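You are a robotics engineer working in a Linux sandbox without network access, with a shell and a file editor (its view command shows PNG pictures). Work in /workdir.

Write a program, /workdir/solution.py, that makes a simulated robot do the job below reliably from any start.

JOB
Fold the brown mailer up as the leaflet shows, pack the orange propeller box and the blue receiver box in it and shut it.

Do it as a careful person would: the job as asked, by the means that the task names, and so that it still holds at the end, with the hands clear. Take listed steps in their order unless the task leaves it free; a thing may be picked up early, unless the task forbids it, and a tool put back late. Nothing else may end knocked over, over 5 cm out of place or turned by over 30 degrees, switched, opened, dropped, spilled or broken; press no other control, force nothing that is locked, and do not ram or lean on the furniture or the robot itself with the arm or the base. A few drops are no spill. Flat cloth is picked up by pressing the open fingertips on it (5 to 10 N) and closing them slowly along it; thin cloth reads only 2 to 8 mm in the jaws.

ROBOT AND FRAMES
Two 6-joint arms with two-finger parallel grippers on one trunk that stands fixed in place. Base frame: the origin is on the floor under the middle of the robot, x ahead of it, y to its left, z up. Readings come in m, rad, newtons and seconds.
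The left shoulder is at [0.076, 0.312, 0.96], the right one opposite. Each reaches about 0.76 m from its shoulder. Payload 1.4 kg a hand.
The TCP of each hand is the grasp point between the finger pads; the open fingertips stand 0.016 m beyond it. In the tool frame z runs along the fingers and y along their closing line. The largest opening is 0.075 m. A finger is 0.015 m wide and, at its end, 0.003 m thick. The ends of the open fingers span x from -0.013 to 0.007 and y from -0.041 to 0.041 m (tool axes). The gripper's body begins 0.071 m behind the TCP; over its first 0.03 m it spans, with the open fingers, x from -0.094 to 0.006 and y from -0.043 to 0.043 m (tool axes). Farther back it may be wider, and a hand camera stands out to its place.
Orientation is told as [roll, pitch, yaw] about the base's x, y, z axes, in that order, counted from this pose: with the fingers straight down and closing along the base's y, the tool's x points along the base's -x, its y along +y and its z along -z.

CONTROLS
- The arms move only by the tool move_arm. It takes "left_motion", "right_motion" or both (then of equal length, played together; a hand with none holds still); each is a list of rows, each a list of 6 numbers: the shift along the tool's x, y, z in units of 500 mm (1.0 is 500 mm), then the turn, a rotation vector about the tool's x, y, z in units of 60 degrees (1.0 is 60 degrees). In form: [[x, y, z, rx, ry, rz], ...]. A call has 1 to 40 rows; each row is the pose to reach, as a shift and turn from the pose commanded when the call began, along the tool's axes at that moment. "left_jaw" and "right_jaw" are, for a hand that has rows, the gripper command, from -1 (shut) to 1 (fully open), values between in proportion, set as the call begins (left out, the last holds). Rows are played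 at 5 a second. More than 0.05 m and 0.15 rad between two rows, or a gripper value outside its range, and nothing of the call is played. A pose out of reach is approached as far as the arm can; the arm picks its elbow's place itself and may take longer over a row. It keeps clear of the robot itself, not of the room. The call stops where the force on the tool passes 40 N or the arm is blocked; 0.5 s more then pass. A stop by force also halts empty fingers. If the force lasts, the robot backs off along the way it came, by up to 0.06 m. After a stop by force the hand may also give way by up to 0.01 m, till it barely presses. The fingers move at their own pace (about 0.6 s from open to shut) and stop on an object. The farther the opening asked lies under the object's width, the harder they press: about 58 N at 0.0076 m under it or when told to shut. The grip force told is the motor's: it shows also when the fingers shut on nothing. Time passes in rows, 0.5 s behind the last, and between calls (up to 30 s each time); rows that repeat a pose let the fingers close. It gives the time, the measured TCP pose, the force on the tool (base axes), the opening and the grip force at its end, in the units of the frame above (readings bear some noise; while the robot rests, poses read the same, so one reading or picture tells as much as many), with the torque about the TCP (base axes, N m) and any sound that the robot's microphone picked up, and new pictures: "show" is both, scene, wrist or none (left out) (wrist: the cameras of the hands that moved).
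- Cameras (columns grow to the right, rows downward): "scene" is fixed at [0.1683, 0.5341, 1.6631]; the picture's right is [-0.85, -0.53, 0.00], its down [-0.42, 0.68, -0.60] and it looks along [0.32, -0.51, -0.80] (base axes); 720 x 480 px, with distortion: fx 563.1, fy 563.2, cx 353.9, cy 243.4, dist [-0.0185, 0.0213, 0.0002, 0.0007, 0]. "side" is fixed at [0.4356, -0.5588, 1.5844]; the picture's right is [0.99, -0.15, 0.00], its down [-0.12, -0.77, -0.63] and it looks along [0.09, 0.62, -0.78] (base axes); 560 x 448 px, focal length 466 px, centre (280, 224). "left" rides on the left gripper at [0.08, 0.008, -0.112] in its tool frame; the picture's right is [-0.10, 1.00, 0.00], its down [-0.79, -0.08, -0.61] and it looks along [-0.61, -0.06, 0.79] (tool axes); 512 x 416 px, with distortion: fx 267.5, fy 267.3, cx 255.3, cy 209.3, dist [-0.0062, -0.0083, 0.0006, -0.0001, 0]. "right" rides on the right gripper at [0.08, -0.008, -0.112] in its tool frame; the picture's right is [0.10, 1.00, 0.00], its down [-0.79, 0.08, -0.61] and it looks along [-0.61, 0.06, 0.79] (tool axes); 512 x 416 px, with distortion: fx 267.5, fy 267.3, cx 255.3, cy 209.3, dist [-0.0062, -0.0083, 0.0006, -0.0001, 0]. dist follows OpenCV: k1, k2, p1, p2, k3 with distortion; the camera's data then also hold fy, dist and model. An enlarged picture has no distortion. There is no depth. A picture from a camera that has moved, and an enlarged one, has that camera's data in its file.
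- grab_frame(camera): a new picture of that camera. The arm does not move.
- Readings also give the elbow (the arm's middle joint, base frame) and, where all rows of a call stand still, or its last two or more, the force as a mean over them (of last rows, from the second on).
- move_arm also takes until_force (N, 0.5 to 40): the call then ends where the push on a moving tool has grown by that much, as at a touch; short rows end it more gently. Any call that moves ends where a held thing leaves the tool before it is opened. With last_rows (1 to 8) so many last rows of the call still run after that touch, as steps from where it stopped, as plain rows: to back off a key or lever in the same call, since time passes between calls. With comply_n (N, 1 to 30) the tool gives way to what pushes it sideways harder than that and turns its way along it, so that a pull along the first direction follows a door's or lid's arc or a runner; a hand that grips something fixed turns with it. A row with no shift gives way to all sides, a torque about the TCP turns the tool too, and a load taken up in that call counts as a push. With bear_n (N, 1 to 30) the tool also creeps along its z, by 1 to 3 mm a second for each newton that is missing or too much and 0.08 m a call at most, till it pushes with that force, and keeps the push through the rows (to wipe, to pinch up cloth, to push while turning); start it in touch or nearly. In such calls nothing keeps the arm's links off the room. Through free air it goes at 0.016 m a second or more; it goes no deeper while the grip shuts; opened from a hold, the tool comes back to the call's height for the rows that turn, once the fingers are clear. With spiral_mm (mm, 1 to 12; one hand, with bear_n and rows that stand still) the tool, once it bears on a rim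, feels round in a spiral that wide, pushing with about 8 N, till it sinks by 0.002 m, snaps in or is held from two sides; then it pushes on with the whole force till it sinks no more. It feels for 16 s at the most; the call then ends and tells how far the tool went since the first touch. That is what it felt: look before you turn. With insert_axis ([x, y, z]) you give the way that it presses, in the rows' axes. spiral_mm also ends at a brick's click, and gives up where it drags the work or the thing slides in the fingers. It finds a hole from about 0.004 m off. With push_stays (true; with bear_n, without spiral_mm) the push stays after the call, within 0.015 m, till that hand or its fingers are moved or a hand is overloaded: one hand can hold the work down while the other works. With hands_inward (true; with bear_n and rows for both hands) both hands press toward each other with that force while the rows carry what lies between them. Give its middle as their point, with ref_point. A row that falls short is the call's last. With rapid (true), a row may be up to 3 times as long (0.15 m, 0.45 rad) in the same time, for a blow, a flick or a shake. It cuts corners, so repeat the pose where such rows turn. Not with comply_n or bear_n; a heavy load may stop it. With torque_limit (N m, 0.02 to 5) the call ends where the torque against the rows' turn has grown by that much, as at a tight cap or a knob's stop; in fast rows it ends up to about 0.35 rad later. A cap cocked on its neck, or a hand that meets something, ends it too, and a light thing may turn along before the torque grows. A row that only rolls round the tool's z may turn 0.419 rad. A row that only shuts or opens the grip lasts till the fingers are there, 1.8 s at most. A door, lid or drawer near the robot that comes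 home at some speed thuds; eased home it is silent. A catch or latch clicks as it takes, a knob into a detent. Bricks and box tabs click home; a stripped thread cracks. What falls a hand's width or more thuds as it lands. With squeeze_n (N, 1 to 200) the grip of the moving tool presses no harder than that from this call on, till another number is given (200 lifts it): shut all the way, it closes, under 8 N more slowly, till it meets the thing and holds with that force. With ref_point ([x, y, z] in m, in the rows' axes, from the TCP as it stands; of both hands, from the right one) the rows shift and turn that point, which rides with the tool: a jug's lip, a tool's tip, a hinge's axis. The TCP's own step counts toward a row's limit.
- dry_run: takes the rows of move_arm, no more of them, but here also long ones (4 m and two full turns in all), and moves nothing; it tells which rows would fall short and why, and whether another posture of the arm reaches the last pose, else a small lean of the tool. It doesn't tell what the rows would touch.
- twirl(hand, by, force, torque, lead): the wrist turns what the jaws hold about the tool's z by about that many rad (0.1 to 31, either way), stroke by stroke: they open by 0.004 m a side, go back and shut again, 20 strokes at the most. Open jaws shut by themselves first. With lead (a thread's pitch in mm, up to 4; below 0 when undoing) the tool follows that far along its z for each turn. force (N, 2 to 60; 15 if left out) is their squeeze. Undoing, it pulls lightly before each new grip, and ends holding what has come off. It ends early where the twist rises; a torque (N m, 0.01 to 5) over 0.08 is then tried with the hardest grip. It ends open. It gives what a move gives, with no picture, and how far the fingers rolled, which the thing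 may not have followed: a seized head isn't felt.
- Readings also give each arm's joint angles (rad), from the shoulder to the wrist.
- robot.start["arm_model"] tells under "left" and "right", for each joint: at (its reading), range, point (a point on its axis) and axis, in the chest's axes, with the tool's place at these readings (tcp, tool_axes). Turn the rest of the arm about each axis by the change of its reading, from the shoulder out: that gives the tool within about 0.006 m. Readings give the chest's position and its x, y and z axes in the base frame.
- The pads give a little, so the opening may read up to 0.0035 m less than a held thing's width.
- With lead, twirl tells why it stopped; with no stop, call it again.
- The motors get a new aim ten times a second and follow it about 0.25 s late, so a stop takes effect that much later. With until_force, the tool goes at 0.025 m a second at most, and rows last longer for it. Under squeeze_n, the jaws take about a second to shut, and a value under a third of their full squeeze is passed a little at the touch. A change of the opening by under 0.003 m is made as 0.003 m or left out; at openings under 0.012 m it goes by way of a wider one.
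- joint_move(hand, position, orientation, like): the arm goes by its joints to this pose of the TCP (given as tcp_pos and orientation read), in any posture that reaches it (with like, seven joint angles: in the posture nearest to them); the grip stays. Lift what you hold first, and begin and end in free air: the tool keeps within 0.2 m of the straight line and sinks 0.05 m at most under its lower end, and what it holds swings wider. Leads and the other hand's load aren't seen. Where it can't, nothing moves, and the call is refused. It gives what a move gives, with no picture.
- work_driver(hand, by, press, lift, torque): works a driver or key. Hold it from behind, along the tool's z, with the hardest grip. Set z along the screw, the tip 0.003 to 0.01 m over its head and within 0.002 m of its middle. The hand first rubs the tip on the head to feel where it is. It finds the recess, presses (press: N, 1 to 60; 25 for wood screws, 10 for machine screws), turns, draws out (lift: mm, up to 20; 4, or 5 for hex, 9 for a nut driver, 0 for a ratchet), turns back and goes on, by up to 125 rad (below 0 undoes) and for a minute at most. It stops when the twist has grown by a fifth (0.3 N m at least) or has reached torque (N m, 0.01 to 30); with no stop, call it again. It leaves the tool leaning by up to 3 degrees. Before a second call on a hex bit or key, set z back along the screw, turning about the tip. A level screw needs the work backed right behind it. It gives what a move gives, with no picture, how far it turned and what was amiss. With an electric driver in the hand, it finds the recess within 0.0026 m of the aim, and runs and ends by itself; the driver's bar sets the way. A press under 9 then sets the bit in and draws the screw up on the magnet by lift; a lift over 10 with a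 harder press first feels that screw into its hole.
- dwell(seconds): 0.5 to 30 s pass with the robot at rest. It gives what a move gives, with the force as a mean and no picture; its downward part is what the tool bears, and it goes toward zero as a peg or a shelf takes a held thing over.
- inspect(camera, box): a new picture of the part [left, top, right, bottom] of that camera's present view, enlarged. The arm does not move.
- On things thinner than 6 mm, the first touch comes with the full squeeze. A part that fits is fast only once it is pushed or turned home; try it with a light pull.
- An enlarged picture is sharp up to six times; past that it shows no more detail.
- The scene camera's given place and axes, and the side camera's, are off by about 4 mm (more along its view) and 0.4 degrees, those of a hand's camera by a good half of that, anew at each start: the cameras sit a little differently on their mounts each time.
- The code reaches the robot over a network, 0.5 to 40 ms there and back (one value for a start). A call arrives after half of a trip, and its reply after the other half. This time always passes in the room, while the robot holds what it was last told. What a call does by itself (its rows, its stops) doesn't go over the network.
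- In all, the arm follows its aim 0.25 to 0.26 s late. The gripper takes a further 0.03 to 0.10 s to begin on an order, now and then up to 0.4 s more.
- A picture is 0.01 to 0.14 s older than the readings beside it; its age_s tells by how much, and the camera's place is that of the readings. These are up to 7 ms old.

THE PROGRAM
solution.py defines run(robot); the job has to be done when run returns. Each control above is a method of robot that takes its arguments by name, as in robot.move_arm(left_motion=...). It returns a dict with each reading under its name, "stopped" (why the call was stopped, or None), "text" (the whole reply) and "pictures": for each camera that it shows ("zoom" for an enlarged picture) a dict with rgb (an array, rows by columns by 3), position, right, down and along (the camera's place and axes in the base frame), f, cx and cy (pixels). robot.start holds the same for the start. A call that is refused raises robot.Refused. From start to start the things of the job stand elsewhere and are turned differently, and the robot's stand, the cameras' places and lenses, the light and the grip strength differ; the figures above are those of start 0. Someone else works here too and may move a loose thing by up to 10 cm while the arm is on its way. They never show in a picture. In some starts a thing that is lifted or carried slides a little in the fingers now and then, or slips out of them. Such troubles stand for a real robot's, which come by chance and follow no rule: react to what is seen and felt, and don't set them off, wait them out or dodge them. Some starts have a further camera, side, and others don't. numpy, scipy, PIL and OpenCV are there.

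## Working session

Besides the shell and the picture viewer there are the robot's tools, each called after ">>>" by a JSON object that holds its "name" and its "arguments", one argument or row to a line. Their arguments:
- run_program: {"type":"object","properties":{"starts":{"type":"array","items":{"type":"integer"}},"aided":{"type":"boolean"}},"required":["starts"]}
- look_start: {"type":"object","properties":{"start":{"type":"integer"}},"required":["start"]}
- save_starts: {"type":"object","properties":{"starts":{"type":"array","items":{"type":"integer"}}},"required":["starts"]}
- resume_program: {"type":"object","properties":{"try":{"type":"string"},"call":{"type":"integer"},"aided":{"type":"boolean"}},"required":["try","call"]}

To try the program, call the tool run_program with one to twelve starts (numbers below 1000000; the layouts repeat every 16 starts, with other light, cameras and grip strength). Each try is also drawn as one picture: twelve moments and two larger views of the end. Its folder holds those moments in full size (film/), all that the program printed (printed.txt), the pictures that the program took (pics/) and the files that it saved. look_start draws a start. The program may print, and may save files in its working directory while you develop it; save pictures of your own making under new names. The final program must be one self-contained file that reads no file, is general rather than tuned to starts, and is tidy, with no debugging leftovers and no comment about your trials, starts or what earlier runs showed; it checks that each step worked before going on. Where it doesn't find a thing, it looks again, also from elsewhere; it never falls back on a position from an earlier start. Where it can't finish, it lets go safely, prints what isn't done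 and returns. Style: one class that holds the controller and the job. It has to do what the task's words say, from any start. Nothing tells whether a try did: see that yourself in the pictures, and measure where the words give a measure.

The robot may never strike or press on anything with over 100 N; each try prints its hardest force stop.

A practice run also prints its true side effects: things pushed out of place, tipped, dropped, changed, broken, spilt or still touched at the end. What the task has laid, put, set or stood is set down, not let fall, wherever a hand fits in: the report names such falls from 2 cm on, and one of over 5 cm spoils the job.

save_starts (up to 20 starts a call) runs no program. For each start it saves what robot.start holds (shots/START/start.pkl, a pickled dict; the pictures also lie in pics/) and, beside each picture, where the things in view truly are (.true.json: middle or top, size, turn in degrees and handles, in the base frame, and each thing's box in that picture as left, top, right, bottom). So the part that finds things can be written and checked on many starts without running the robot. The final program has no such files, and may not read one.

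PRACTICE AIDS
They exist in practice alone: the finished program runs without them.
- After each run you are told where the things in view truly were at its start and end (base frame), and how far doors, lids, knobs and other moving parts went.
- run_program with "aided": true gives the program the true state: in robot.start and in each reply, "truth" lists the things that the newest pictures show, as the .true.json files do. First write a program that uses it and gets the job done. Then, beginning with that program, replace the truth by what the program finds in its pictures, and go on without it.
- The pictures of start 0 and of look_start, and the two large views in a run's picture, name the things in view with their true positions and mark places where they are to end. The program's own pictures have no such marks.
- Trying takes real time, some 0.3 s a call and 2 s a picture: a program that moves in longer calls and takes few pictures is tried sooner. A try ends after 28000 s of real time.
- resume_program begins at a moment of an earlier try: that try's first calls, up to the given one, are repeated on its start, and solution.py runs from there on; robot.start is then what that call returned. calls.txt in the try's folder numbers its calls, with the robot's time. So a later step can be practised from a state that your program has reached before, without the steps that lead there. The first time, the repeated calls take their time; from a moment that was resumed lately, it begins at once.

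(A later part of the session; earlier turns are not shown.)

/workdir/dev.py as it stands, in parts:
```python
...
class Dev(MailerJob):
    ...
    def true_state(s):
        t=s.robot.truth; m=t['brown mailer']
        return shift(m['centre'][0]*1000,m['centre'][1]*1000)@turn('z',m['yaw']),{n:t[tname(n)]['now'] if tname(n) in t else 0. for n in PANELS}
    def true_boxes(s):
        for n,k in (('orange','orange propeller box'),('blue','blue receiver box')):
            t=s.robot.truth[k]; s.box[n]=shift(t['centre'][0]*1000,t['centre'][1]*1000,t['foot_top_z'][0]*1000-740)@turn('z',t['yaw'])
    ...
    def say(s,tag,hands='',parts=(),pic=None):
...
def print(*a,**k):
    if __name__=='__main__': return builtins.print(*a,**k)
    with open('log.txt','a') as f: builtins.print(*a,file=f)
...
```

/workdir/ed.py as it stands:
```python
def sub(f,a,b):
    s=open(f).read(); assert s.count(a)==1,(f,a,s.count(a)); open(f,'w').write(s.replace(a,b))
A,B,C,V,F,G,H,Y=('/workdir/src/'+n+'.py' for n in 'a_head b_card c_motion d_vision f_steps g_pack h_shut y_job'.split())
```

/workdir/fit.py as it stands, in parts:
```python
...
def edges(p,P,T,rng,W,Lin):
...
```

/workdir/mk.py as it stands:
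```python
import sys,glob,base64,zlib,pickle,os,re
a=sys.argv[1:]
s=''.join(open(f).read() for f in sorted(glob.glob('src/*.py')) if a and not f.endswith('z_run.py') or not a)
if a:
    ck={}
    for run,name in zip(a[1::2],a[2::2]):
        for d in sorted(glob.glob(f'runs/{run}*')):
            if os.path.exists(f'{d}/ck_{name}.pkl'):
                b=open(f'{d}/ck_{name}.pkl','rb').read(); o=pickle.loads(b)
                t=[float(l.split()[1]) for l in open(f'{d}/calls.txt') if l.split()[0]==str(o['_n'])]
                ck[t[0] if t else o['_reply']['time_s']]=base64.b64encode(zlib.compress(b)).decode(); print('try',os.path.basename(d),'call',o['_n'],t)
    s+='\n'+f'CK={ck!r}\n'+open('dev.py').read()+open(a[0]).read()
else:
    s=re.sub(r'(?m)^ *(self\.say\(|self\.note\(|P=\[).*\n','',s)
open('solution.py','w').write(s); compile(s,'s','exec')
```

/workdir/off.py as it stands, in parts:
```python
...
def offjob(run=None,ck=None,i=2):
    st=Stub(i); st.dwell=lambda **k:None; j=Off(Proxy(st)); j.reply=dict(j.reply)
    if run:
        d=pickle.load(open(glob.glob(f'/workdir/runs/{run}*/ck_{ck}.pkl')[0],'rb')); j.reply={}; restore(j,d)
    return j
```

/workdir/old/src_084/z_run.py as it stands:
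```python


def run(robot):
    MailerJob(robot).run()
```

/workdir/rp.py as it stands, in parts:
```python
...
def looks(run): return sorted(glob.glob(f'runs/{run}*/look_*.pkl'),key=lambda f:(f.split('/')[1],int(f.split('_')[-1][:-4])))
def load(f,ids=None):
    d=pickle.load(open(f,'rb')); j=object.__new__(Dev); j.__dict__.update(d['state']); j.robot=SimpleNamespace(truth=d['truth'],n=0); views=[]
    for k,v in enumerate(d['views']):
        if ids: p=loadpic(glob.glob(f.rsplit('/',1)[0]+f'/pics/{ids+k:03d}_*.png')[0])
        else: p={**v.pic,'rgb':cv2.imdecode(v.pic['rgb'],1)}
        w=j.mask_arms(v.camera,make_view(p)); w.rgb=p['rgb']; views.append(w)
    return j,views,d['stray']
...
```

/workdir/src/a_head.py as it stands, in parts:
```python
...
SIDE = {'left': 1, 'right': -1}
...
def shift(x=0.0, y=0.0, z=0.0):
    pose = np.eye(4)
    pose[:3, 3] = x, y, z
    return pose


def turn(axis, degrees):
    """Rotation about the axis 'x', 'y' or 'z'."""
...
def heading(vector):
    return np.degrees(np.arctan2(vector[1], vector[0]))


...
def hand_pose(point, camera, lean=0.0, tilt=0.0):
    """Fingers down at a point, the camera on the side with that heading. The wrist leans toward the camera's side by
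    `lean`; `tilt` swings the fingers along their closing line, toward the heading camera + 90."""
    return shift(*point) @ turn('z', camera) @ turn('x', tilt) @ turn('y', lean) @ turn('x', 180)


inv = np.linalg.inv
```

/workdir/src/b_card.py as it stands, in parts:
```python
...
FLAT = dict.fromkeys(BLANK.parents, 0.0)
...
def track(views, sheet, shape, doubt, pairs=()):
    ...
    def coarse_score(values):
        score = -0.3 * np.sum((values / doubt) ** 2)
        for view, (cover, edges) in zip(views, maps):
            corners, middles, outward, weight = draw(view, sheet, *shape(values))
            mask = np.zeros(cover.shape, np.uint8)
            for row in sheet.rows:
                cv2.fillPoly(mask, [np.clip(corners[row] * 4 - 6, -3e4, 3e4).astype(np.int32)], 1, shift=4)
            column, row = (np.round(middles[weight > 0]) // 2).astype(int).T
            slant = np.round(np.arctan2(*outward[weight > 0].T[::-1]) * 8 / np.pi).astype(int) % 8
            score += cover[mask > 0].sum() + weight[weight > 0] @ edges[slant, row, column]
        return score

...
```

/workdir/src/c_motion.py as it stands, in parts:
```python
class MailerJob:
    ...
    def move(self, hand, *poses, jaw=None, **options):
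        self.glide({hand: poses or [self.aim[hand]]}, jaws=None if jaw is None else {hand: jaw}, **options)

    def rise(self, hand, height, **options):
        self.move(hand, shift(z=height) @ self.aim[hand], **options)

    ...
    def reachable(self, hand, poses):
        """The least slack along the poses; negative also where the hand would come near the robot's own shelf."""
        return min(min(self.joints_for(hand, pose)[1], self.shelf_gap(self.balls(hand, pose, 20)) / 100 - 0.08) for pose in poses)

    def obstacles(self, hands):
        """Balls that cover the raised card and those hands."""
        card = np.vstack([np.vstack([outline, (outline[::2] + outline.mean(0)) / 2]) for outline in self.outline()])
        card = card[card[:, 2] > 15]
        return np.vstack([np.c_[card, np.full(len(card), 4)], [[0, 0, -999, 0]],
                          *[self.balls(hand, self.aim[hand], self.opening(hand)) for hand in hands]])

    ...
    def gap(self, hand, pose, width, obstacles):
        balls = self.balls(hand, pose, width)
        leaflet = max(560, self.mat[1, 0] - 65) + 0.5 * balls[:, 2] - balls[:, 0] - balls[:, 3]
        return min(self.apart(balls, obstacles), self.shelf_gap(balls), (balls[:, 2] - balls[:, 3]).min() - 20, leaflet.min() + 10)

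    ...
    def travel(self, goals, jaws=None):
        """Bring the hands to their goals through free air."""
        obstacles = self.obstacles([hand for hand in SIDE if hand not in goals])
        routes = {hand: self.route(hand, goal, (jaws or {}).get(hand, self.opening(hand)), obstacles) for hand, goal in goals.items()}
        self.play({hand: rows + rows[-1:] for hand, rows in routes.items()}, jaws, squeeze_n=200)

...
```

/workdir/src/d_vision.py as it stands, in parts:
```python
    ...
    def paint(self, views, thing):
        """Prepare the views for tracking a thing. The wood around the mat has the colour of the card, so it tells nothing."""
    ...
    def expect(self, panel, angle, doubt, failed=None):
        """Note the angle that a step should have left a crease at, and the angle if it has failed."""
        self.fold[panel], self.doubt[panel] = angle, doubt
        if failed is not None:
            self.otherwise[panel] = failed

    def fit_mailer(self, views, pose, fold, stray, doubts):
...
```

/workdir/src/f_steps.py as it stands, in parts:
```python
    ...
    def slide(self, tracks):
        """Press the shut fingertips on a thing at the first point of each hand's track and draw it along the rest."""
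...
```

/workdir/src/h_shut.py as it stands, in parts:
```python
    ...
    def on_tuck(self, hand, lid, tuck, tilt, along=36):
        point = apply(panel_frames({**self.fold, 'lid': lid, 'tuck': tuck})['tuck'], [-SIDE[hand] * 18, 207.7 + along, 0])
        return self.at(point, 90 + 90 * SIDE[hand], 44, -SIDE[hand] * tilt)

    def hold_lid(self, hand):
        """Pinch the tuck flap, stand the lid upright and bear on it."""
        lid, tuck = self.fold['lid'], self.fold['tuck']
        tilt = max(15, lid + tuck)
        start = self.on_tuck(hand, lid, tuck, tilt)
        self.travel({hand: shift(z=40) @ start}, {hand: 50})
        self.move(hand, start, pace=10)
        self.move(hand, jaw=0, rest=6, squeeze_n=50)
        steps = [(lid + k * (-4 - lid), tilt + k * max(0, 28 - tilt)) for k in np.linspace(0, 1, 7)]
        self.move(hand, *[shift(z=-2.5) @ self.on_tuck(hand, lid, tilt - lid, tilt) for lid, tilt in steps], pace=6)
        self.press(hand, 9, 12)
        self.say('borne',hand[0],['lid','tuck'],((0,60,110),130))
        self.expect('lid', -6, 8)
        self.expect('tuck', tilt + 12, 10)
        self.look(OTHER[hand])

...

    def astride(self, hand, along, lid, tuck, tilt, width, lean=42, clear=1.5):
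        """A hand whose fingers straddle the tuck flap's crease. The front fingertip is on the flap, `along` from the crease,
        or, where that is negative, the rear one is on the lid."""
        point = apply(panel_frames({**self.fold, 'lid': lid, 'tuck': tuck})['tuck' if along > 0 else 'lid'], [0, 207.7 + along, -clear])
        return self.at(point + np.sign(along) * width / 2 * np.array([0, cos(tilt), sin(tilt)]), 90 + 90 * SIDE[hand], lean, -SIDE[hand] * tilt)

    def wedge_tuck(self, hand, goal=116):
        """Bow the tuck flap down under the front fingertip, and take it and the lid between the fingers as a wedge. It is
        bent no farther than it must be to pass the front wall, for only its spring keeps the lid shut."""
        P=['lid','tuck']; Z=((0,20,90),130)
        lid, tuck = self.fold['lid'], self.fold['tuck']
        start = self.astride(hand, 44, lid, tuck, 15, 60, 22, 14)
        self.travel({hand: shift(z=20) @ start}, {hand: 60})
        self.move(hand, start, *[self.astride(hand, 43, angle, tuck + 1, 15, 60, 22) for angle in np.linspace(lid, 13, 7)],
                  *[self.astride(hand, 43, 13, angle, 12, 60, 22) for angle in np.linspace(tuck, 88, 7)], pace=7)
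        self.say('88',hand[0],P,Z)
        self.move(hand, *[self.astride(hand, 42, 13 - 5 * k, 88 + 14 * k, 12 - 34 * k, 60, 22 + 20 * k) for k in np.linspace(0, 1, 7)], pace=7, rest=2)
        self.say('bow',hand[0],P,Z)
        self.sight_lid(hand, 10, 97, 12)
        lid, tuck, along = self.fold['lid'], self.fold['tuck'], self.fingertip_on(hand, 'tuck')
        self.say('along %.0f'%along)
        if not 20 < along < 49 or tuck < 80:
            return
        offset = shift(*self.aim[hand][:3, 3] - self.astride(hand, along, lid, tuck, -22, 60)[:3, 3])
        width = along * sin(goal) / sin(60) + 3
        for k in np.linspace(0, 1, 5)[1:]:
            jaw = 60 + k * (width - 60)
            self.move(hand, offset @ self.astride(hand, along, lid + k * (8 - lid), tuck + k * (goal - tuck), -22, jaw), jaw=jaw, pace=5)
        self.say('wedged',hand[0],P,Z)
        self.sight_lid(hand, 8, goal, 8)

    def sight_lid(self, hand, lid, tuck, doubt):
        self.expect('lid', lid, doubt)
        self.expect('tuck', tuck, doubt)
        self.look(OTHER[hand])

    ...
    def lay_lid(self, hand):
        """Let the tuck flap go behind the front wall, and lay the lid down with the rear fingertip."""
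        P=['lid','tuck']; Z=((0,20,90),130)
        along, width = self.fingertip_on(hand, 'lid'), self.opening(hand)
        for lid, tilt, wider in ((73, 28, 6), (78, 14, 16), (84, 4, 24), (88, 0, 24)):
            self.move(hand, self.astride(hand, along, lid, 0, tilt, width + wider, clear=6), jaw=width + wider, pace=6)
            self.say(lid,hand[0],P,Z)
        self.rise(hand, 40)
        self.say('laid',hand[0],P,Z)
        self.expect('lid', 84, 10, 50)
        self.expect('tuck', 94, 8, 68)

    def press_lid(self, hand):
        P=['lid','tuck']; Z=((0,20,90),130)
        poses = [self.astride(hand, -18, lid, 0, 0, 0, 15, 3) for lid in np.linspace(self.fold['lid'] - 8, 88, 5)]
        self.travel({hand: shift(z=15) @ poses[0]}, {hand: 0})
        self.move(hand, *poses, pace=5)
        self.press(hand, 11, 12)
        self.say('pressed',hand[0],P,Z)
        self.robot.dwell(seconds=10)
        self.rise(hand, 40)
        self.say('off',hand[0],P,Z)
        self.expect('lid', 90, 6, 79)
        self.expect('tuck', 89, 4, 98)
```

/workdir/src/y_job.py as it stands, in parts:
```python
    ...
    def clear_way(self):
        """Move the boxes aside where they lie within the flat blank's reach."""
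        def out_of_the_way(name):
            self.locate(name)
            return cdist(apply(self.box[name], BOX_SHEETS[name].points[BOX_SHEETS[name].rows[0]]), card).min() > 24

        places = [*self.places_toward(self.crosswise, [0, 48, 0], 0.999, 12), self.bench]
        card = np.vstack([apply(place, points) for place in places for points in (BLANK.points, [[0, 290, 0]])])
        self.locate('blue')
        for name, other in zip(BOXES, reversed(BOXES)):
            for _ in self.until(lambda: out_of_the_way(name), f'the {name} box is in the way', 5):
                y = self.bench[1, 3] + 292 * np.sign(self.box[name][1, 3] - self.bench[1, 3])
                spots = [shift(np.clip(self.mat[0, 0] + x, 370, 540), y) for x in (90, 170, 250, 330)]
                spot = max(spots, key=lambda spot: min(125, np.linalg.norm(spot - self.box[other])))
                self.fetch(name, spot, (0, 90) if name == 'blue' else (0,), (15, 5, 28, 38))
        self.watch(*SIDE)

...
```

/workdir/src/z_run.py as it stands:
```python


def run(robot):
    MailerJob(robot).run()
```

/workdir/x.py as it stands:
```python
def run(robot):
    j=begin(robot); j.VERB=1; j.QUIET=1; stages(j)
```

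View /workdir/v/a.png

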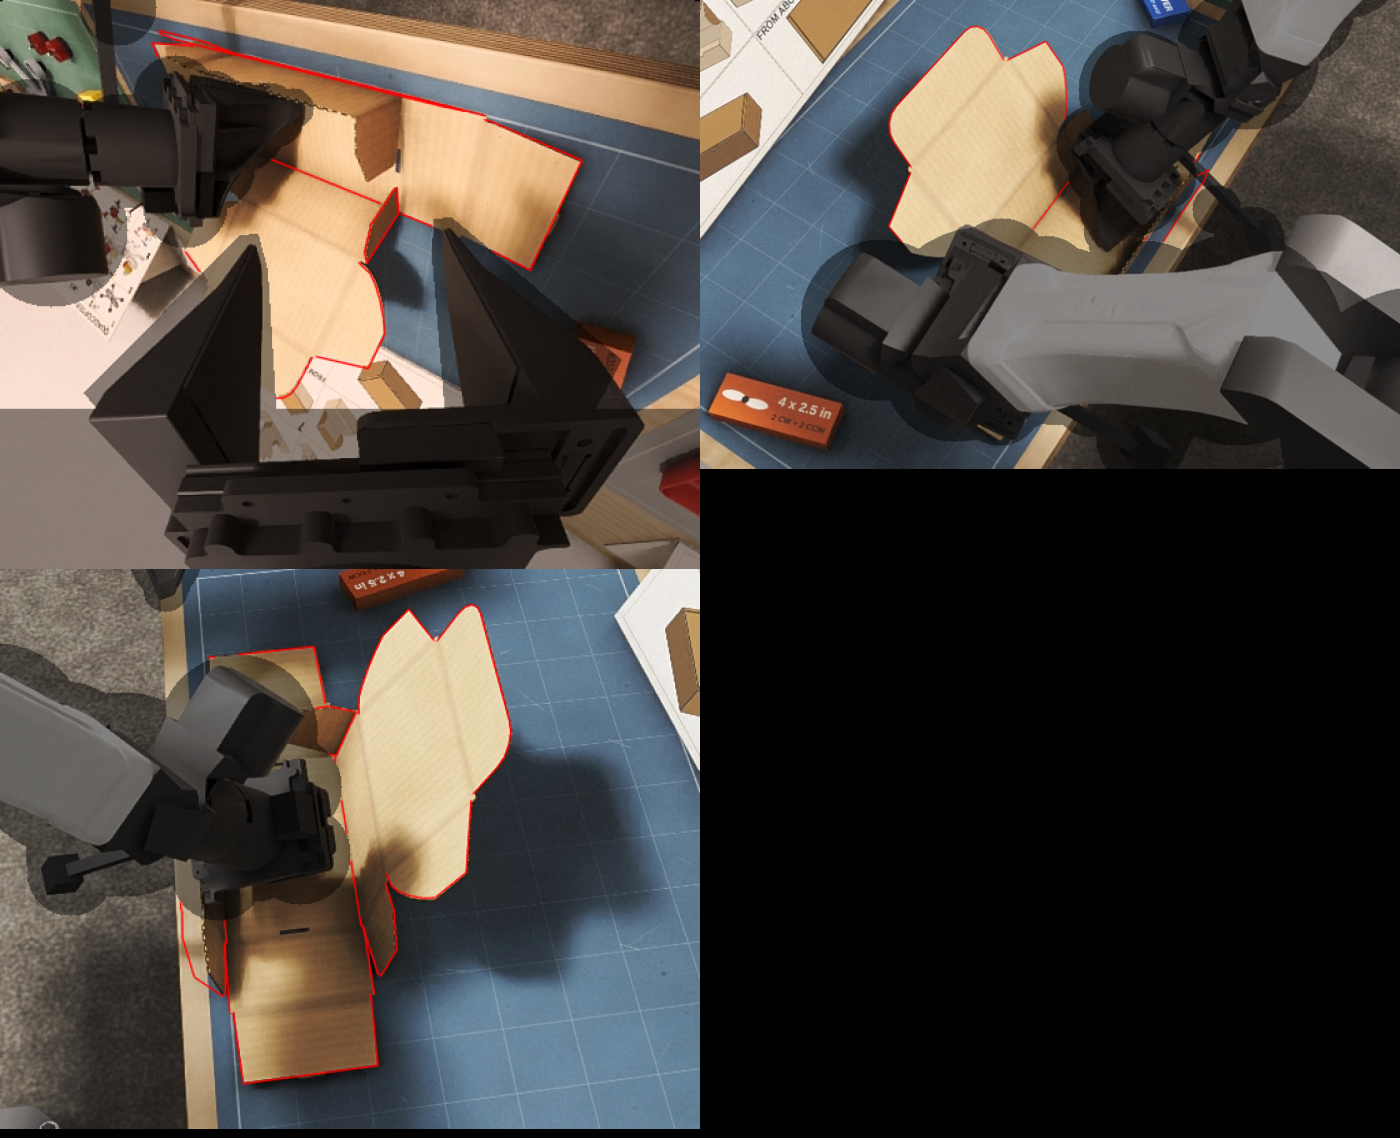

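```bash
cd /workdir; ls runs/084*/look_*.pkl | wc -l; ls runs/076*/look_*.pkl | wc -l; cat > ev.py <<'E'
import sys,os
os.environ['OMP_NUM_THREADS']=os.environ['OPENBLAS_NUM_THREADS']='1'
exec(open('rp.py').read())
cv2.setNumThreads(1)
from multiprocessing import Pool
def one(f):
    j,views,stray=load(f); j.paint(views,'mailer'); M,tr=j.true_state(); t=time.time()
    folds=[j.fold,j.otherwise] if max(abs(j.fold[p]-j.otherwise[p]) for p in FLAT)>6 else [j.fold]
    out=[]
    for fold in folds:
        fit=j.fit_mailer(views,j.mailer,fold,stray,j.doubt); e={n:round(fit.fold[n]-tr[n]) for n in tr if abs(fit.fold[n]-tr[n])>(9 if 'ear' in n or 'wing' in n else 6)}
        out.append((round(fit.score,1),round(fit.found,2),e,float(np.hypot(*(inv(M)@fit.pose)[:2,3]))))
    return f,out,time.time()-t
if __name__=='__main__':
    fs=[f for r in sys.argv[2:] for f in looks(r)]
    fs=[f for f in fs if (lambda s:max(abs(s['fold'][p]-s['otherwise'][p]) for p in FLAT)>6)(pickle.load(open(f,'rb'))['state'])]
    print(len(fs))
    with Pool(2) as p: R=p.map(one,fs,1)
    pickle.dump(R,open(sys.argv[1],'wb'))
E
python - <<'E'
from ed import *
sub(B,"            score += cover[mask > 0].sum() + weight[weight > 0] @ edges[slant, row, column]","""            crowd = np.maximum(1 - cdist(middles[weight > 0], middles[weight > 0]) / 9, 0) @ weight[weight > 0]
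            score += cover[mask > 0].sum() + weight[weight > 0] / np.maximum(crowd / 1.5, 1) @ edges[slant, row, column]""")
E
(time python ev.py ev_new.pkl 084 > ev_new.txt 2>&1) 2>> ev_new.txt &
sleep 5; cat > t.py <<'E'
exec(open('off.py').read())
j=offjob('084_start6','prepare'); j.true_boxes(); print(j.mat,j.bench[:2,3],j.crosswise[:2,3],heading(j.crosswise[:,0]))
name='orange'; y = j.bench[1, 3] + 292 * np.sign(j.box[name][1, 3] - j.bench[1, 3])
spots = [shift(np.clip(j.mat[0, 0] + x, 370, 540), y) for x in (90, 170, 250, 330)]
goal = max(spots, key=lambda spot: min(125, np.linalg.norm(spot - j.box['blue']))); print(goal[:2,3],j.box[name][:2,3])
ob=j.obstacles([])
for hand, camera, lean, start in product(('left',), (0,180), (15,5,28,38), (j.box[name], j.box[name] @ turn('z', 180))):
    grip = hand_pose([0, 0, 4], camera, lean)
    print(camera,lean,round(heading(start[:,0])),[round(j.reachable(hand,[p]),2) for p in [start @ grip, shift(z=45) @ start @ grip, goal @ grip, shift(z=70) @ goal @ grip]],round(j.gap(hand, shift(z=25) @ start @ grip, 75, ob)))
E
python t.py
```

```text
224
156
[[ 226. -324.]
 [ 634.  340.]] [405.   8.] [356. -38.] 0.0
[370. 300.] [375. 277.]
0 15 63 [np.float64(0.06), np.float64(0.06), np.float64(-1.08), np.float64(-1.08)] 8
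0 15 -117 [np.float64(0.84), np.float64(0.89), np.float64(-1.08), np.float64(-1.08)] 8
0 5 63 [np.float64(0.17), np.float64(0.17), np.float64(-1.08), np.float64(-1.08)] 8
0 5 -117 [np.float64(0.92), np.float64(0.91), np.float64(-1.08), np.float64(-1.08)] 8
0 28 63 [np.float64(-0.1), np.float64(-0.1), np.float64(-1.08), np.float64(-1.07)] 8
0 28 -117 [np.float64(0.76), np.float64(0.78), np.float64(-1.08), np.float64(-1.07)] 8
0 38 63 [np.float64(-0.24), np.float64(-0.24), np.float64(-1.08), np.float64(-1.07)] 8
0 38 -117 [np.float64(0.68), np.float64(0.68), np.float64(-1.08), np.float64(-1.07)] 8
180 15 63 [np.float64(0.84), np.float64(0.89), np.float64(0.55), np.float64(0.55)] 8
180 15 -117 [np.float64(0.06), np.float64(0.06), np.float64(0.55), np.float64(0.55)] 8
180 5 63 [np.float64(0.92), np.float64(0.91), np.float64(0.75), np.float64(0.75)] 8
180 5 -117 [np.float64(0.17), np.float64(0.17), np.float64(0.75), np.float64(0.75)] 8
180 28 63 [np.float64(0.76), np.float64(0.78), np.float64(0.35), np.float64(0.35)] 8
180 28 -117 [np.float64(-0.1), np.float64(-0.1), np.float64(0.35), np.float64(0.35)] 8
180 38 63 [np.float64(0.68), np.float64(0.68), np.float64(0.18), np.float64(0.23)] 8
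180 38 -117 [np.float64(-0.24), np.float64(-0.24), np.float64(0.18), np.float64(0.23)] 8
```

```bash
cd /workdir; python - <<'E'
from ed import *
sub(H,'''        start = self.on_tuck(hand, lid, tuck, tilt)
        self.travel({hand: shift(z=40) @ start}, {hand: 50})
        self.move(hand, start, pace=10)
        self.move(hand, jaw=0, rest=6, squeeze_n=50)
        steps = [(lid + k * (-4 - lid), tilt + k * max(0, 28 - tilt)) for k in np.linspace(0, 1, 7)]
        self.move(hand, *[shift(z=-2.5) @ self.on_tuck(hand, lid, tilt - lid, tilt) for lid, tilt in steps], pace=6)
''','''        start = self.on_tuck(hand, lid, tuck, tilt)
        lid += (tilt - lid - tuck) / 2
        self.travel({hand: shift(z=40) @ start}, {hand: 50})
        self.move(hand, start, pace=10)
        self.move(hand, self.on_tuck(hand, lid, tilt - lid, tilt), jaw=0, pace=8, rest=6, squeeze_n=50)
        self.say('pinched',hand[0],['lid','tuck'],((0,60,110),130))
        steps = [(lid + k * (1 - lid), tilt + k * max(0, 28 - tilt)) for k in np.linspace(0, 1, 5)]
        self.move(hand, *[shift(z=-2.5) @ self.on_tuck(hand, lid, tilt - lid, tilt) for lid, tilt in steps], pace=6)
        self.say('stood',hand[0],['lid','tuck'],((0,60,110),130))
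''')
sub(H,'''        """Pinch the tuck flap, stand the lid upright and bear on it."""''','''        """Pinch the tuck flap, stand the lid upright and bear on it. Both creases are bent alike, or the mailer would slide."""''')
sub(H,"self.expect('lid', -6, 8)\n        self.expect('tuck', tilt + 12, 10)","self.expect('lid', -3, 8)\n        self.expect('tuck', max(tilt, 28) + 6, 10)")
sub(H,"def astride(self, hand, along, lid, tuck, tilt, width, lean=42, clear=1.5):","def astride(self, hand, along, lid, tuck, tilt, width, clear=2.5):")
sub(H,"90 + 90 * SIDE[hand], lean, -SIDE[hand] * tilt)\n\n    def wedge","90 + 90 * SIDE[hand], 19, -SIDE[hand] * tilt)\n\n    def wedge")
s=open(H).read(); a=s.index("        start = self.astride(hand, 44"); b=s.index("        lid, tuck, along = ")
s=s[:a]+'''        start = self.astride(hand, 40, lid, tuck, 15, 60, 14)
        self.travel({hand: shift(z=20) @ start}, {hand: 60})
        keys = np.array([[lid, tuck, 15], [max(lid, 13), tuck + 1, 11], [max(lid, 15), 88, 5], [max(lid, 19), 106, -10]])
        self.move(hand, start, *[self.astride(hand, 39, *angles, 60) for pair in zip(keys[:2], keys[1:]) for angles in np.linspace(*pair, 6)], pace=7)
        self.say('88',hand[0],P,Z)
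        self.move(hand, *[self.astride(hand, 39, *angles, 60) for pair in zip(keys[2:], keys[3:]) for angles in np.linspace(*pair, 6)], pace=7, rest=2)
        self.say('bow',hand[0],P,Z)
        self.sight_lid(hand, keys[-1, 0] + 2, 99, 12)
'''+s[b:]
open(H,'w').write(s)
sub(H,"self.astride(hand, along, lid, tuck, -22, 60)[:3, 3])","self.astride(hand, along, lid, tuck, -10, 60)[:3, 3])")
sub(H,"self.astride(hand, along, lid + k * (8 - lid), tuck + k * (goal - tuck), -22, jaw)","self.astride(hand, along, lid + k * (19 - lid), tuck + k * (goal - tuck), -10, jaw)")
sub(H,"self.sight_lid(hand, 8, goal, 8)","self.sight_lid(hand, 21, goal - 2, 8)")
sub(H,"width + wider, clear=6)","width + wider, 4)")
sub(H,"self.astride(hand, -18, lid, 0, 0, 0, 15, 3)","self.astride(hand, -18, lid, 0, 0, 0)")
sub(Y,"(0, 90) if name == 'blue' else (0,)","range(0, 360, 90 if name == 'blue' else 180)")
sub(C,'''        """Bring the hands to their goals through free air."""
''','''        """Bring the hands to their goals through free air. One that bears on the mailer's floor first rises out of it."""
        for hand in goals:
            if self.aim[hand][2, 3] < 10:
                self.rise(hand, 75 - self.aim[hand][2, 3], rest=0)
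''')
E
sleep 240; cat ev_new.txt
```

```text
122

real	3m3.666s
user	5m50.840s
sys	0m7.461s
```

```bash
cd /workdir; cat > evs.py <<'E'
import pickle,sys,numpy as np
R=pickle.load(open(sys.argv[1],'rb')); print(len(R),'mean time',np.mean([r[2] for r in R]))
m=[]
for f,out,t in R:
    b=max(out,key=lambda o:o[0])
    ok=[not o[2] for o in out]
    if ok[0]!=ok[-1]: m.append((round(out[0][0]-out[-1][0]),ok[0]))
    if b[2]: print(f[5:],[(float(o[0]),float(o[1]),o[2]) for o in out])
print(sorted(m))
E
python evs.py ev_new.pkl | sed "s/left /L/g; s/right /R/g; s/'//g"
```

```text
122 mean time 2.9101017713546753
084_start5/look_262.pkl [(1224.3, 0.6, {Lback ear: -14}), (1220.7, 0.61, {})]
084_start5/look_348.pkl [(1327.7, 0.61, {}), (1327.8, 0.61, {Rinner: -6})]
084_start5/look_484.pkl [(660.3, 0.47, {Ltop: 6}), (617.2, 0.42, {Louter: -38, Ltop: -32, Linner: -36})]
084_start5/look_520.pkl [(600.5, 0.57, {Ltop: 7}), (561.1, 0.52, {Ltop: 7, Router: -37, Rtop: -32, Rinner: -36})]
084_start7/look_663.pkl [(1331.7, 0.46, {tuck: -7}), (1326.8, 0.46, {tuck: -7})]
084_start7/look_683.pkl [(2449.0, 0.49, {tuck: 10}), (2400.4, 0.45, {tuck: -11})]
084_start8/look_199.pkl [(1131.8, 0.72, {front: 6}), (1131.4, 0.72, {front: 6})]
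084_start8/look_507.pkl [(740.3, 0.55, {Ltop: 7}), (726.1, 0.53, {Ltop: 7, Router: -40, Rtop: -35, Rinner: -35})]
084_start8/look_623.pkl [(510.0, 0.43, {tuck: 7}), (507.7, 0.43, {tuck: 7})]
084_start9/look_475.pkl [(1614.4, 0.63, {Rtop: 6}), (1586.7, 0.63, {Rtop: -17, Rinner: 15})]
084_start9/look_503.pkl [(1252.0, 0.57, {Rtop: 6}), (1231.7, 0.56, {Ltop: -20, Linner: 16, Rtop: 6})]
084_start9/look_514.pkl [(1249.8, 0.57, {Rtop: 7}), (1250.4, 0.57, {Rtop: 7})]
084_start9/look_524.pkl [(832.3, 0.52, {Rtop: 7}), (833.0, 0.53, {Rtop: 7})]
084_start9/look_547.pkl [(630.8, 0.55, {Rtop: 6}), (562.8, 0.44, {Louter: -37, Ltop: -35, Linner: -38, Rtop: 6})]
[(-6, False), (-5, False), (0, True), (0, True), (3, True), (3, True), (4, False), (11, True), (11, True), (16, True), (19, True), (21, True), (25, True), (29, True), (29, True), (30, True), (50, True), (53, True), (78, True), (82, True), (118, True)]
```

```bash
cd /workdir; python mk.py x.py; rm -rf old/src_085; cp -r src old/src_085
```

```text
(no output)
```

>>> {"name": "run_program", "arguments": {
  "starts": [16,17,18,19,20,22,10,11,12,13,14,15],
  "aided": true
}}

```text
start 16: the program ran to its end; ended at 1325 s after 768 calls; force stops 0; side effects: none; picture: runs/085_start16/film.png
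truly, at the start (base frame, m): brown mailer middle [0.483, 0.06, 0.741], turned -116.0 degrees; orange propeller box middle [0.571, 0.349, 0.748], turned -163.0 degrees; brown mailer inside top [0.487, 0.058, 0.742], turned -116.0 degrees; blue receiver box middle [0.527, -0.27, 0.748], turned 140.0 degrees; quadcopter motor middle [0.434, -0.42, 0.754], turned 30.0 degrees; quadcopter motor middle [0.434, -0.485, 0.754], turned -50.0 degrees; yellow flight battery middle [0.509, -0.415, 0.75], turned -78.0 degrees; arm middle [0.506, 0.705, 0.763], turned -140.0 degrees; orange propeller middle [0.589, -0.415, 0.768], turned -95.0 degrees; scrap tray middle [0.569, 0.495, 0.755], turned -90.0 degrees; gold thumb nut middle [0.559, 0.696, 0.768], turned -90.0 degrees; blue propeller middle [0.644, -0.415, 0.768], turned -92.0 degrees; quadcopter frame middle [0.569, -0.656, 0.76], turned -90.0 degrees; brown mailer left front ear middle [0.46, 0.189, 0.741], turned to -0.0 degrees (shut 90.0, open 0.0)
truly, at the end (base frame, m): brown mailer middle [0.511, -0.092, 0.741], turned -120.0 degrees; orange propeller box middle [0.571, 0.349, 0.748], turned -163.0 degrees; brown mailer inside top [0.514, -0.094, 0.742], turned -120.0 degrees; blue receiver box middle [0.489, -0.079, 0.75], turned 60.0 degrees; brown mailer right lid wing middle [0.492, -0.172, 0.846], turned to 86.7 degrees (shut 90.0, open 0.0); brown mailer right wall top middle [0.47, -0.165, 0.798], turned to 86.9 degrees (shut 90.0, open 0.0); brown mailer right outer wall middle [0.468, -0.167, 0.77], turned to 89.5 degrees (shut 90.0, open 0.0); brown mailer right inner wall middle [0.471, -0.162, 0.77], turned to 92.3 degrees (shut 90.0, open 0.0); brown mailer left front ear middle [0.527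, -0.005, 0.768], turned to 89.4 degrees (shut 90.0, open 0.0); brown mailer left wall top middle [0.552, -0.019, 0.798], turned to 87.1 degrees (shut 90.0, open 0.0); brown mailer tuck flap middle [0.525, -0.1, 0.91], turned to 52.2 degrees (shut 90.0, open 0.0); brown mailer left lid wing middle [0.57, -0.035, 0.846], turned to 87.6 degrees (shut 90.0, open 0.0); brown mailer lid middle [0.549, -0.114, 0.848], turned to 6.7 degrees (shut 90.0, open 0.0); brown mailer front wall middle [0.467, -0.067, 0.769], turned to 90.0 degrees (shut 90.0, open 0.0); brown mailer left inner wall middle [0.551, -0.022, 0.77], turned to 92.1 degrees (shut 90.0, open 0.0); brown mailer left outer wall middle [0.553, -0.017, 0.77], turned to 89.5 degrees (shut 90.0, open 0.0)
truly, parts that move: brown mailer left front ear turns from 90 (shut) to 0 (open) degrees: -0 at the start, -19.4 to 149 on the way, 89.4 at the end; brown mailer right inner wall turns from 90 (shut) to 0 (open) degrees: -0 at the start, -0 to 107.8 on the way, 92.3 at the end; brown mailer front wall turns from 90 (shut) to 0 (open) degrees: 0 at the start, 0 to 146.2 on the way, 90 at the end; brown mailer left inner wall turns from 90 (shut) to 0 (open) degrees: -0 at the start, -0.3 to 108.2 on the way, 92.1 at the end; brown mailer left wall top turns from 90 (shut) to 0 (open) degrees: -0 at the start, -3.5 to 97 on the way, 87.1 at the end; brown mailer right wall top turns from 90 (shut) to 0 (open) degrees: -0 at the start, -1 to 103.5 on the way, 86.9 at the end; brown mailer left outer wall turns from 90 (shut) to 0 (open) degrees: -0 at the start, -2.3 to 92.6 on the way, 89.5 at the end; brown mailer left back ear turns from 90 (shut) to 0 (open) degrees: 0 at the start, -21.8 to 142.1 on the way,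 89.5 at the end
UNFINISHED shut the tuck flap is not in

start 17: the program ran to its end; ended at 1362 s after 794 calls; force stops 0; side effects: none; picture: runs/085_start17/film.png
truly, at the start (base frame, m): brown mailer middle [0.324, -0.042, 0.741], turned -89.0 degrees; orange propeller box middle [0.477, 0.257, 0.748], turned -166.0 degrees; brown mailer inside top [0.328, -0.042, 0.742], turned -89.0 degrees; blue receiver box middle [0.359, -0.35, 0.748], turned -15.0 degrees; brown mailer left outer wall middle [0.321, 0.072, 0.741], turned to -0.0 degrees (shut 90.0, open 0.0); brown mailer left wall top middle [0.321, 0.103, 0.741], turned to -0.0 degrees (shut 90.0, open 0.0); brown mailer left inner wall middle [0.32, 0.133, 0.741], turned to -0.0 degrees (shut 90.0, open 0.0); brown mailer left back ear middle [0.399, 0.065, 0.741], turned to 0.0 degrees (shut 90.0, open 0.0); brown mailer left front ear middle [0.244, 0.062, 0.741], turned to -0.0 degrees (shut 90.0, open 0.0); brown mailer back wall middle [0.404, -0.04, 0.741], turned to -0.0 degrees (shut 90.0, open 0.0); brown mailer front wall middle [0.245, -0.044, 0.741], turned to 0.0 degrees (shut 90.0, open 0.0); brown mailer left lid wing middle [0.481, 0.06, 0.741], turned to 0.0 degrees (shut 90.0, open 0.0); brown mailer right outer wall middle [0.327, -0.156, 0.741], turned to -0.0 degrees (shut 90.0, open 0.0); brown mailer right front ear middle [0.249, -0.149, 0.741], turned to -0.0 degrees (shut 90.0, open 0.0); brown mailer right wall top middle [0.328, -0.187, 0.741], turned to -0.0 degrees (shut 90.0, open 0.0); brown mailer lid middle [0.482, -0.038, 0.741], turned to -0.0 degrees (shut 90.0, open 0.0)
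truly, at the end (base frame, m): brown mailer middle [0.424, -0.046, 0.741], turned -110.0 degrees; orange propeller box middle [0.441, -0.053, 0.75], turned 71.0 degrees; brown mailer inside top [0.428, -0.047, 0.742], turned -110.0 degrees; blue receiver box middle [0.4, -0.035, 0.75], turned 70.0 degrees; brown mailer right wall top middle [0.396, -0.125, 0.798], turned to 88.4 degrees (shut 90.0, open 0.0); brown mailer right lid wing middle [0.395, -0.118, 0.784], turned to 88.7 degrees (shut 90.0, open 0.0); brown mailer right outer wall middle [0.395, -0.127, 0.77], turned to 89.5 degrees (shut 90.0, open 0.0); brown mailer right inner wall middle [0.396, -0.122, 0.77], turned to 90.8 degrees (shut 90.0, open 0.0); brown mailer right front ear middle [0.368, -0.115, 0.768], turned to 89.4 degrees (shut 90.0, open 0.0); brown mailer left wall top middle [0.452, 0.033, 0.798], turned to 87.2 degrees (shut 90.0, open 0.0); brown mailer left front ear middle [0.425, 0.043, 0.768], turned to 89.4 degrees (shut 90.0, open 0.0); brown mailer left lid wing middle [0.447, 0.028, 0.784], turned to 88.7 degrees (shut 90.0, open 0.0); brown mailer left outer wall middle [0.453, 0.035, 0.77], turned to 89.5 degrees (shut 90.0, open 0.0); brown mailer left inner wall middle [0.451, 0.03, 0.77], turned to 92.1 degrees (shut 90.0, open 0.0); brown mailer tuck flap middle [0.378, -0.029, 0.785], turned to 96.7 degrees (shut 90.0, open 0.0); brown mailer front wall middle [0.376, -0.029, 0.769], turned to 89.4 degrees (shut 90.0, open 0.0)
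truly, parts that move: brown mailer left outer wall turns from 90 (shut) to 0 (open) degrees: -0 at the start, -0.3 to 91.7 on the way, 89.5 at the end; brown mailer left wall top turns from 90 (shut) to 0 (open) degrees: -0 at the start, -0.2 to 96.8 on the way, 87.2 at the end; brown mailer left inner wall turns from 90 (shut) to 0 (open) degrees: -0 at the start, -0.2 to 108.2 on the way, 92.1 at the end; brown mailer left back ear turns from 90 (shut) to 0 (open) degrees: 0 at the start, -19.9 to 142.4 on the way, 89.4 at the end; brown mailer left front ear turns from 90 (shut) to 0 (open) degrees: -0 at the start, -19.3 to 149.1 on the way, 89.4 at the end; brown mailer back wall turns from 90 (shut) to 0 (open) degrees: -0 at the start, -0.2 to 149.2 on the way, 90.8 at the end; brown mailer front wall turns from 90 (shut) to 0 (open) degrees: 0 at the start, 0 to 146.2 on the way, 89.4 at the end; brown mailer left lid wing turns from 90 (shut) to 0 (open) degrees: 0 at the start, 0 to 146.3 on the way, 88.7 at the end
UNFINISHED shut the lid does not stay shut

start 18: the program ran to its end; ended at 1413 s after 828 calls; force stops 0; side effects: none; picture: runs/085_start18/film.png
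truly, at the start (base frame, m): brown mailer middle [0.392, -0.06, 0.741], turned -84.0 degrees; orange propeller box middle [0.579, 0.179, 0.748], turned 143.0 degrees; brown mailer inside top [0.396, -0.06, 0.742], turned -84.0 degrees; blue receiver box middle [0.53, -0.328, 0.748], turned -76.0 degrees; quadcopter motor middle [0.334, -0.57, 0.754], turned 30.0 degrees; quadcopter motor middle [0.334, -0.635, 0.754], turned -50.0 degrees; yellow flight battery middle [0.409, -0.565, 0.75], turned -78.0 degrees; orange propeller middle [0.489, -0.565, 0.768], turned -95.0 degrees; arm middle [0.406, 0.555, 0.763], turned -140.0 degrees; gold thumb nut middle [0.459, 0.546, 0.768], turned -90.0 degrees; blue propeller middle [0.544, -0.565, 0.768], turned -92.0 degrees; scrap tray middle [0.469, 0.345, 0.755], turned -90.0 degrees; long peg board middle [0.544, -0.565, 0.755], turned -90.0 degrees; top deck middle [0.459, 0.6, 0.766], turned -90.0 degrees; white aerial middle [0.599, -0.565, 0.79], turned -90.0 degrees; carbon bottom plate middle [0.459, 0.6, 0.754], turned -90.0 degrees
truly, at the end (base frame, m): brown mailer middle [0.443, -0.075, 0.741], turned -95.0 degrees; orange propeller box middle [0.474, -0.077, 0.75], turned 85.0 degrees; brown mailer inside top [0.447, -0.076, 0.742], turned -95.0 degrees; blue receiver box middle [0.431, -0.071, 0.75], turned 85.0 degrees; brown mailer tuck flap middle [0.475, -0.078, 0.921], turned to 11.4 degrees (shut 90.0, open 0.0); brown mailer right lid wing middle [0.46, -0.156, 0.846], turned to 87.2 degrees (shut 90.0, open 0.0); brown mailer lid middle [0.488, -0.079, 0.848], turned to 6.3 degrees (shut 90.0, open 0.0); brown mailer right wall top middle [0.436, -0.159, 0.798], turned to 90.6 degrees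 (shut 90.0, open 0.0); brown mailer front wall middle [0.392, -0.071, 0.769], turned to 90.0 degrees (shut 90.0, open 0.0); brown mailer right inner wall middle [0.436, -0.156, 0.77], turned to 88.7 degrees (shut 90.0, open 0.0); brown mailer right outer wall middle [0.435, -0.161, 0.77], turned to 89.5 degrees (shut 90.0, open 0.0); brown mailer left wall top middle [0.45, 0.008, 0.798], turned to 87.1 degrees (shut 90.0, open 0.0); brown mailer left lid wing middle [0.496, 0.019, 0.849], turned to 0.2 degrees (shut 90.0, open 0.0); brown mailer left front ear middle [0.421, 0.011, 0.768], turned to 89.4 degrees (shut 90.0, open 0.0); brown mailer back wall middle [0.493, -0.08, 0.77], turned to 89.9 degrees (shut 90.0, open 0.0); brown mailer left inner wall middle [0.449, 0.005, 0.77], turned to 92.1 degrees (shut 90.0, open 0.0)
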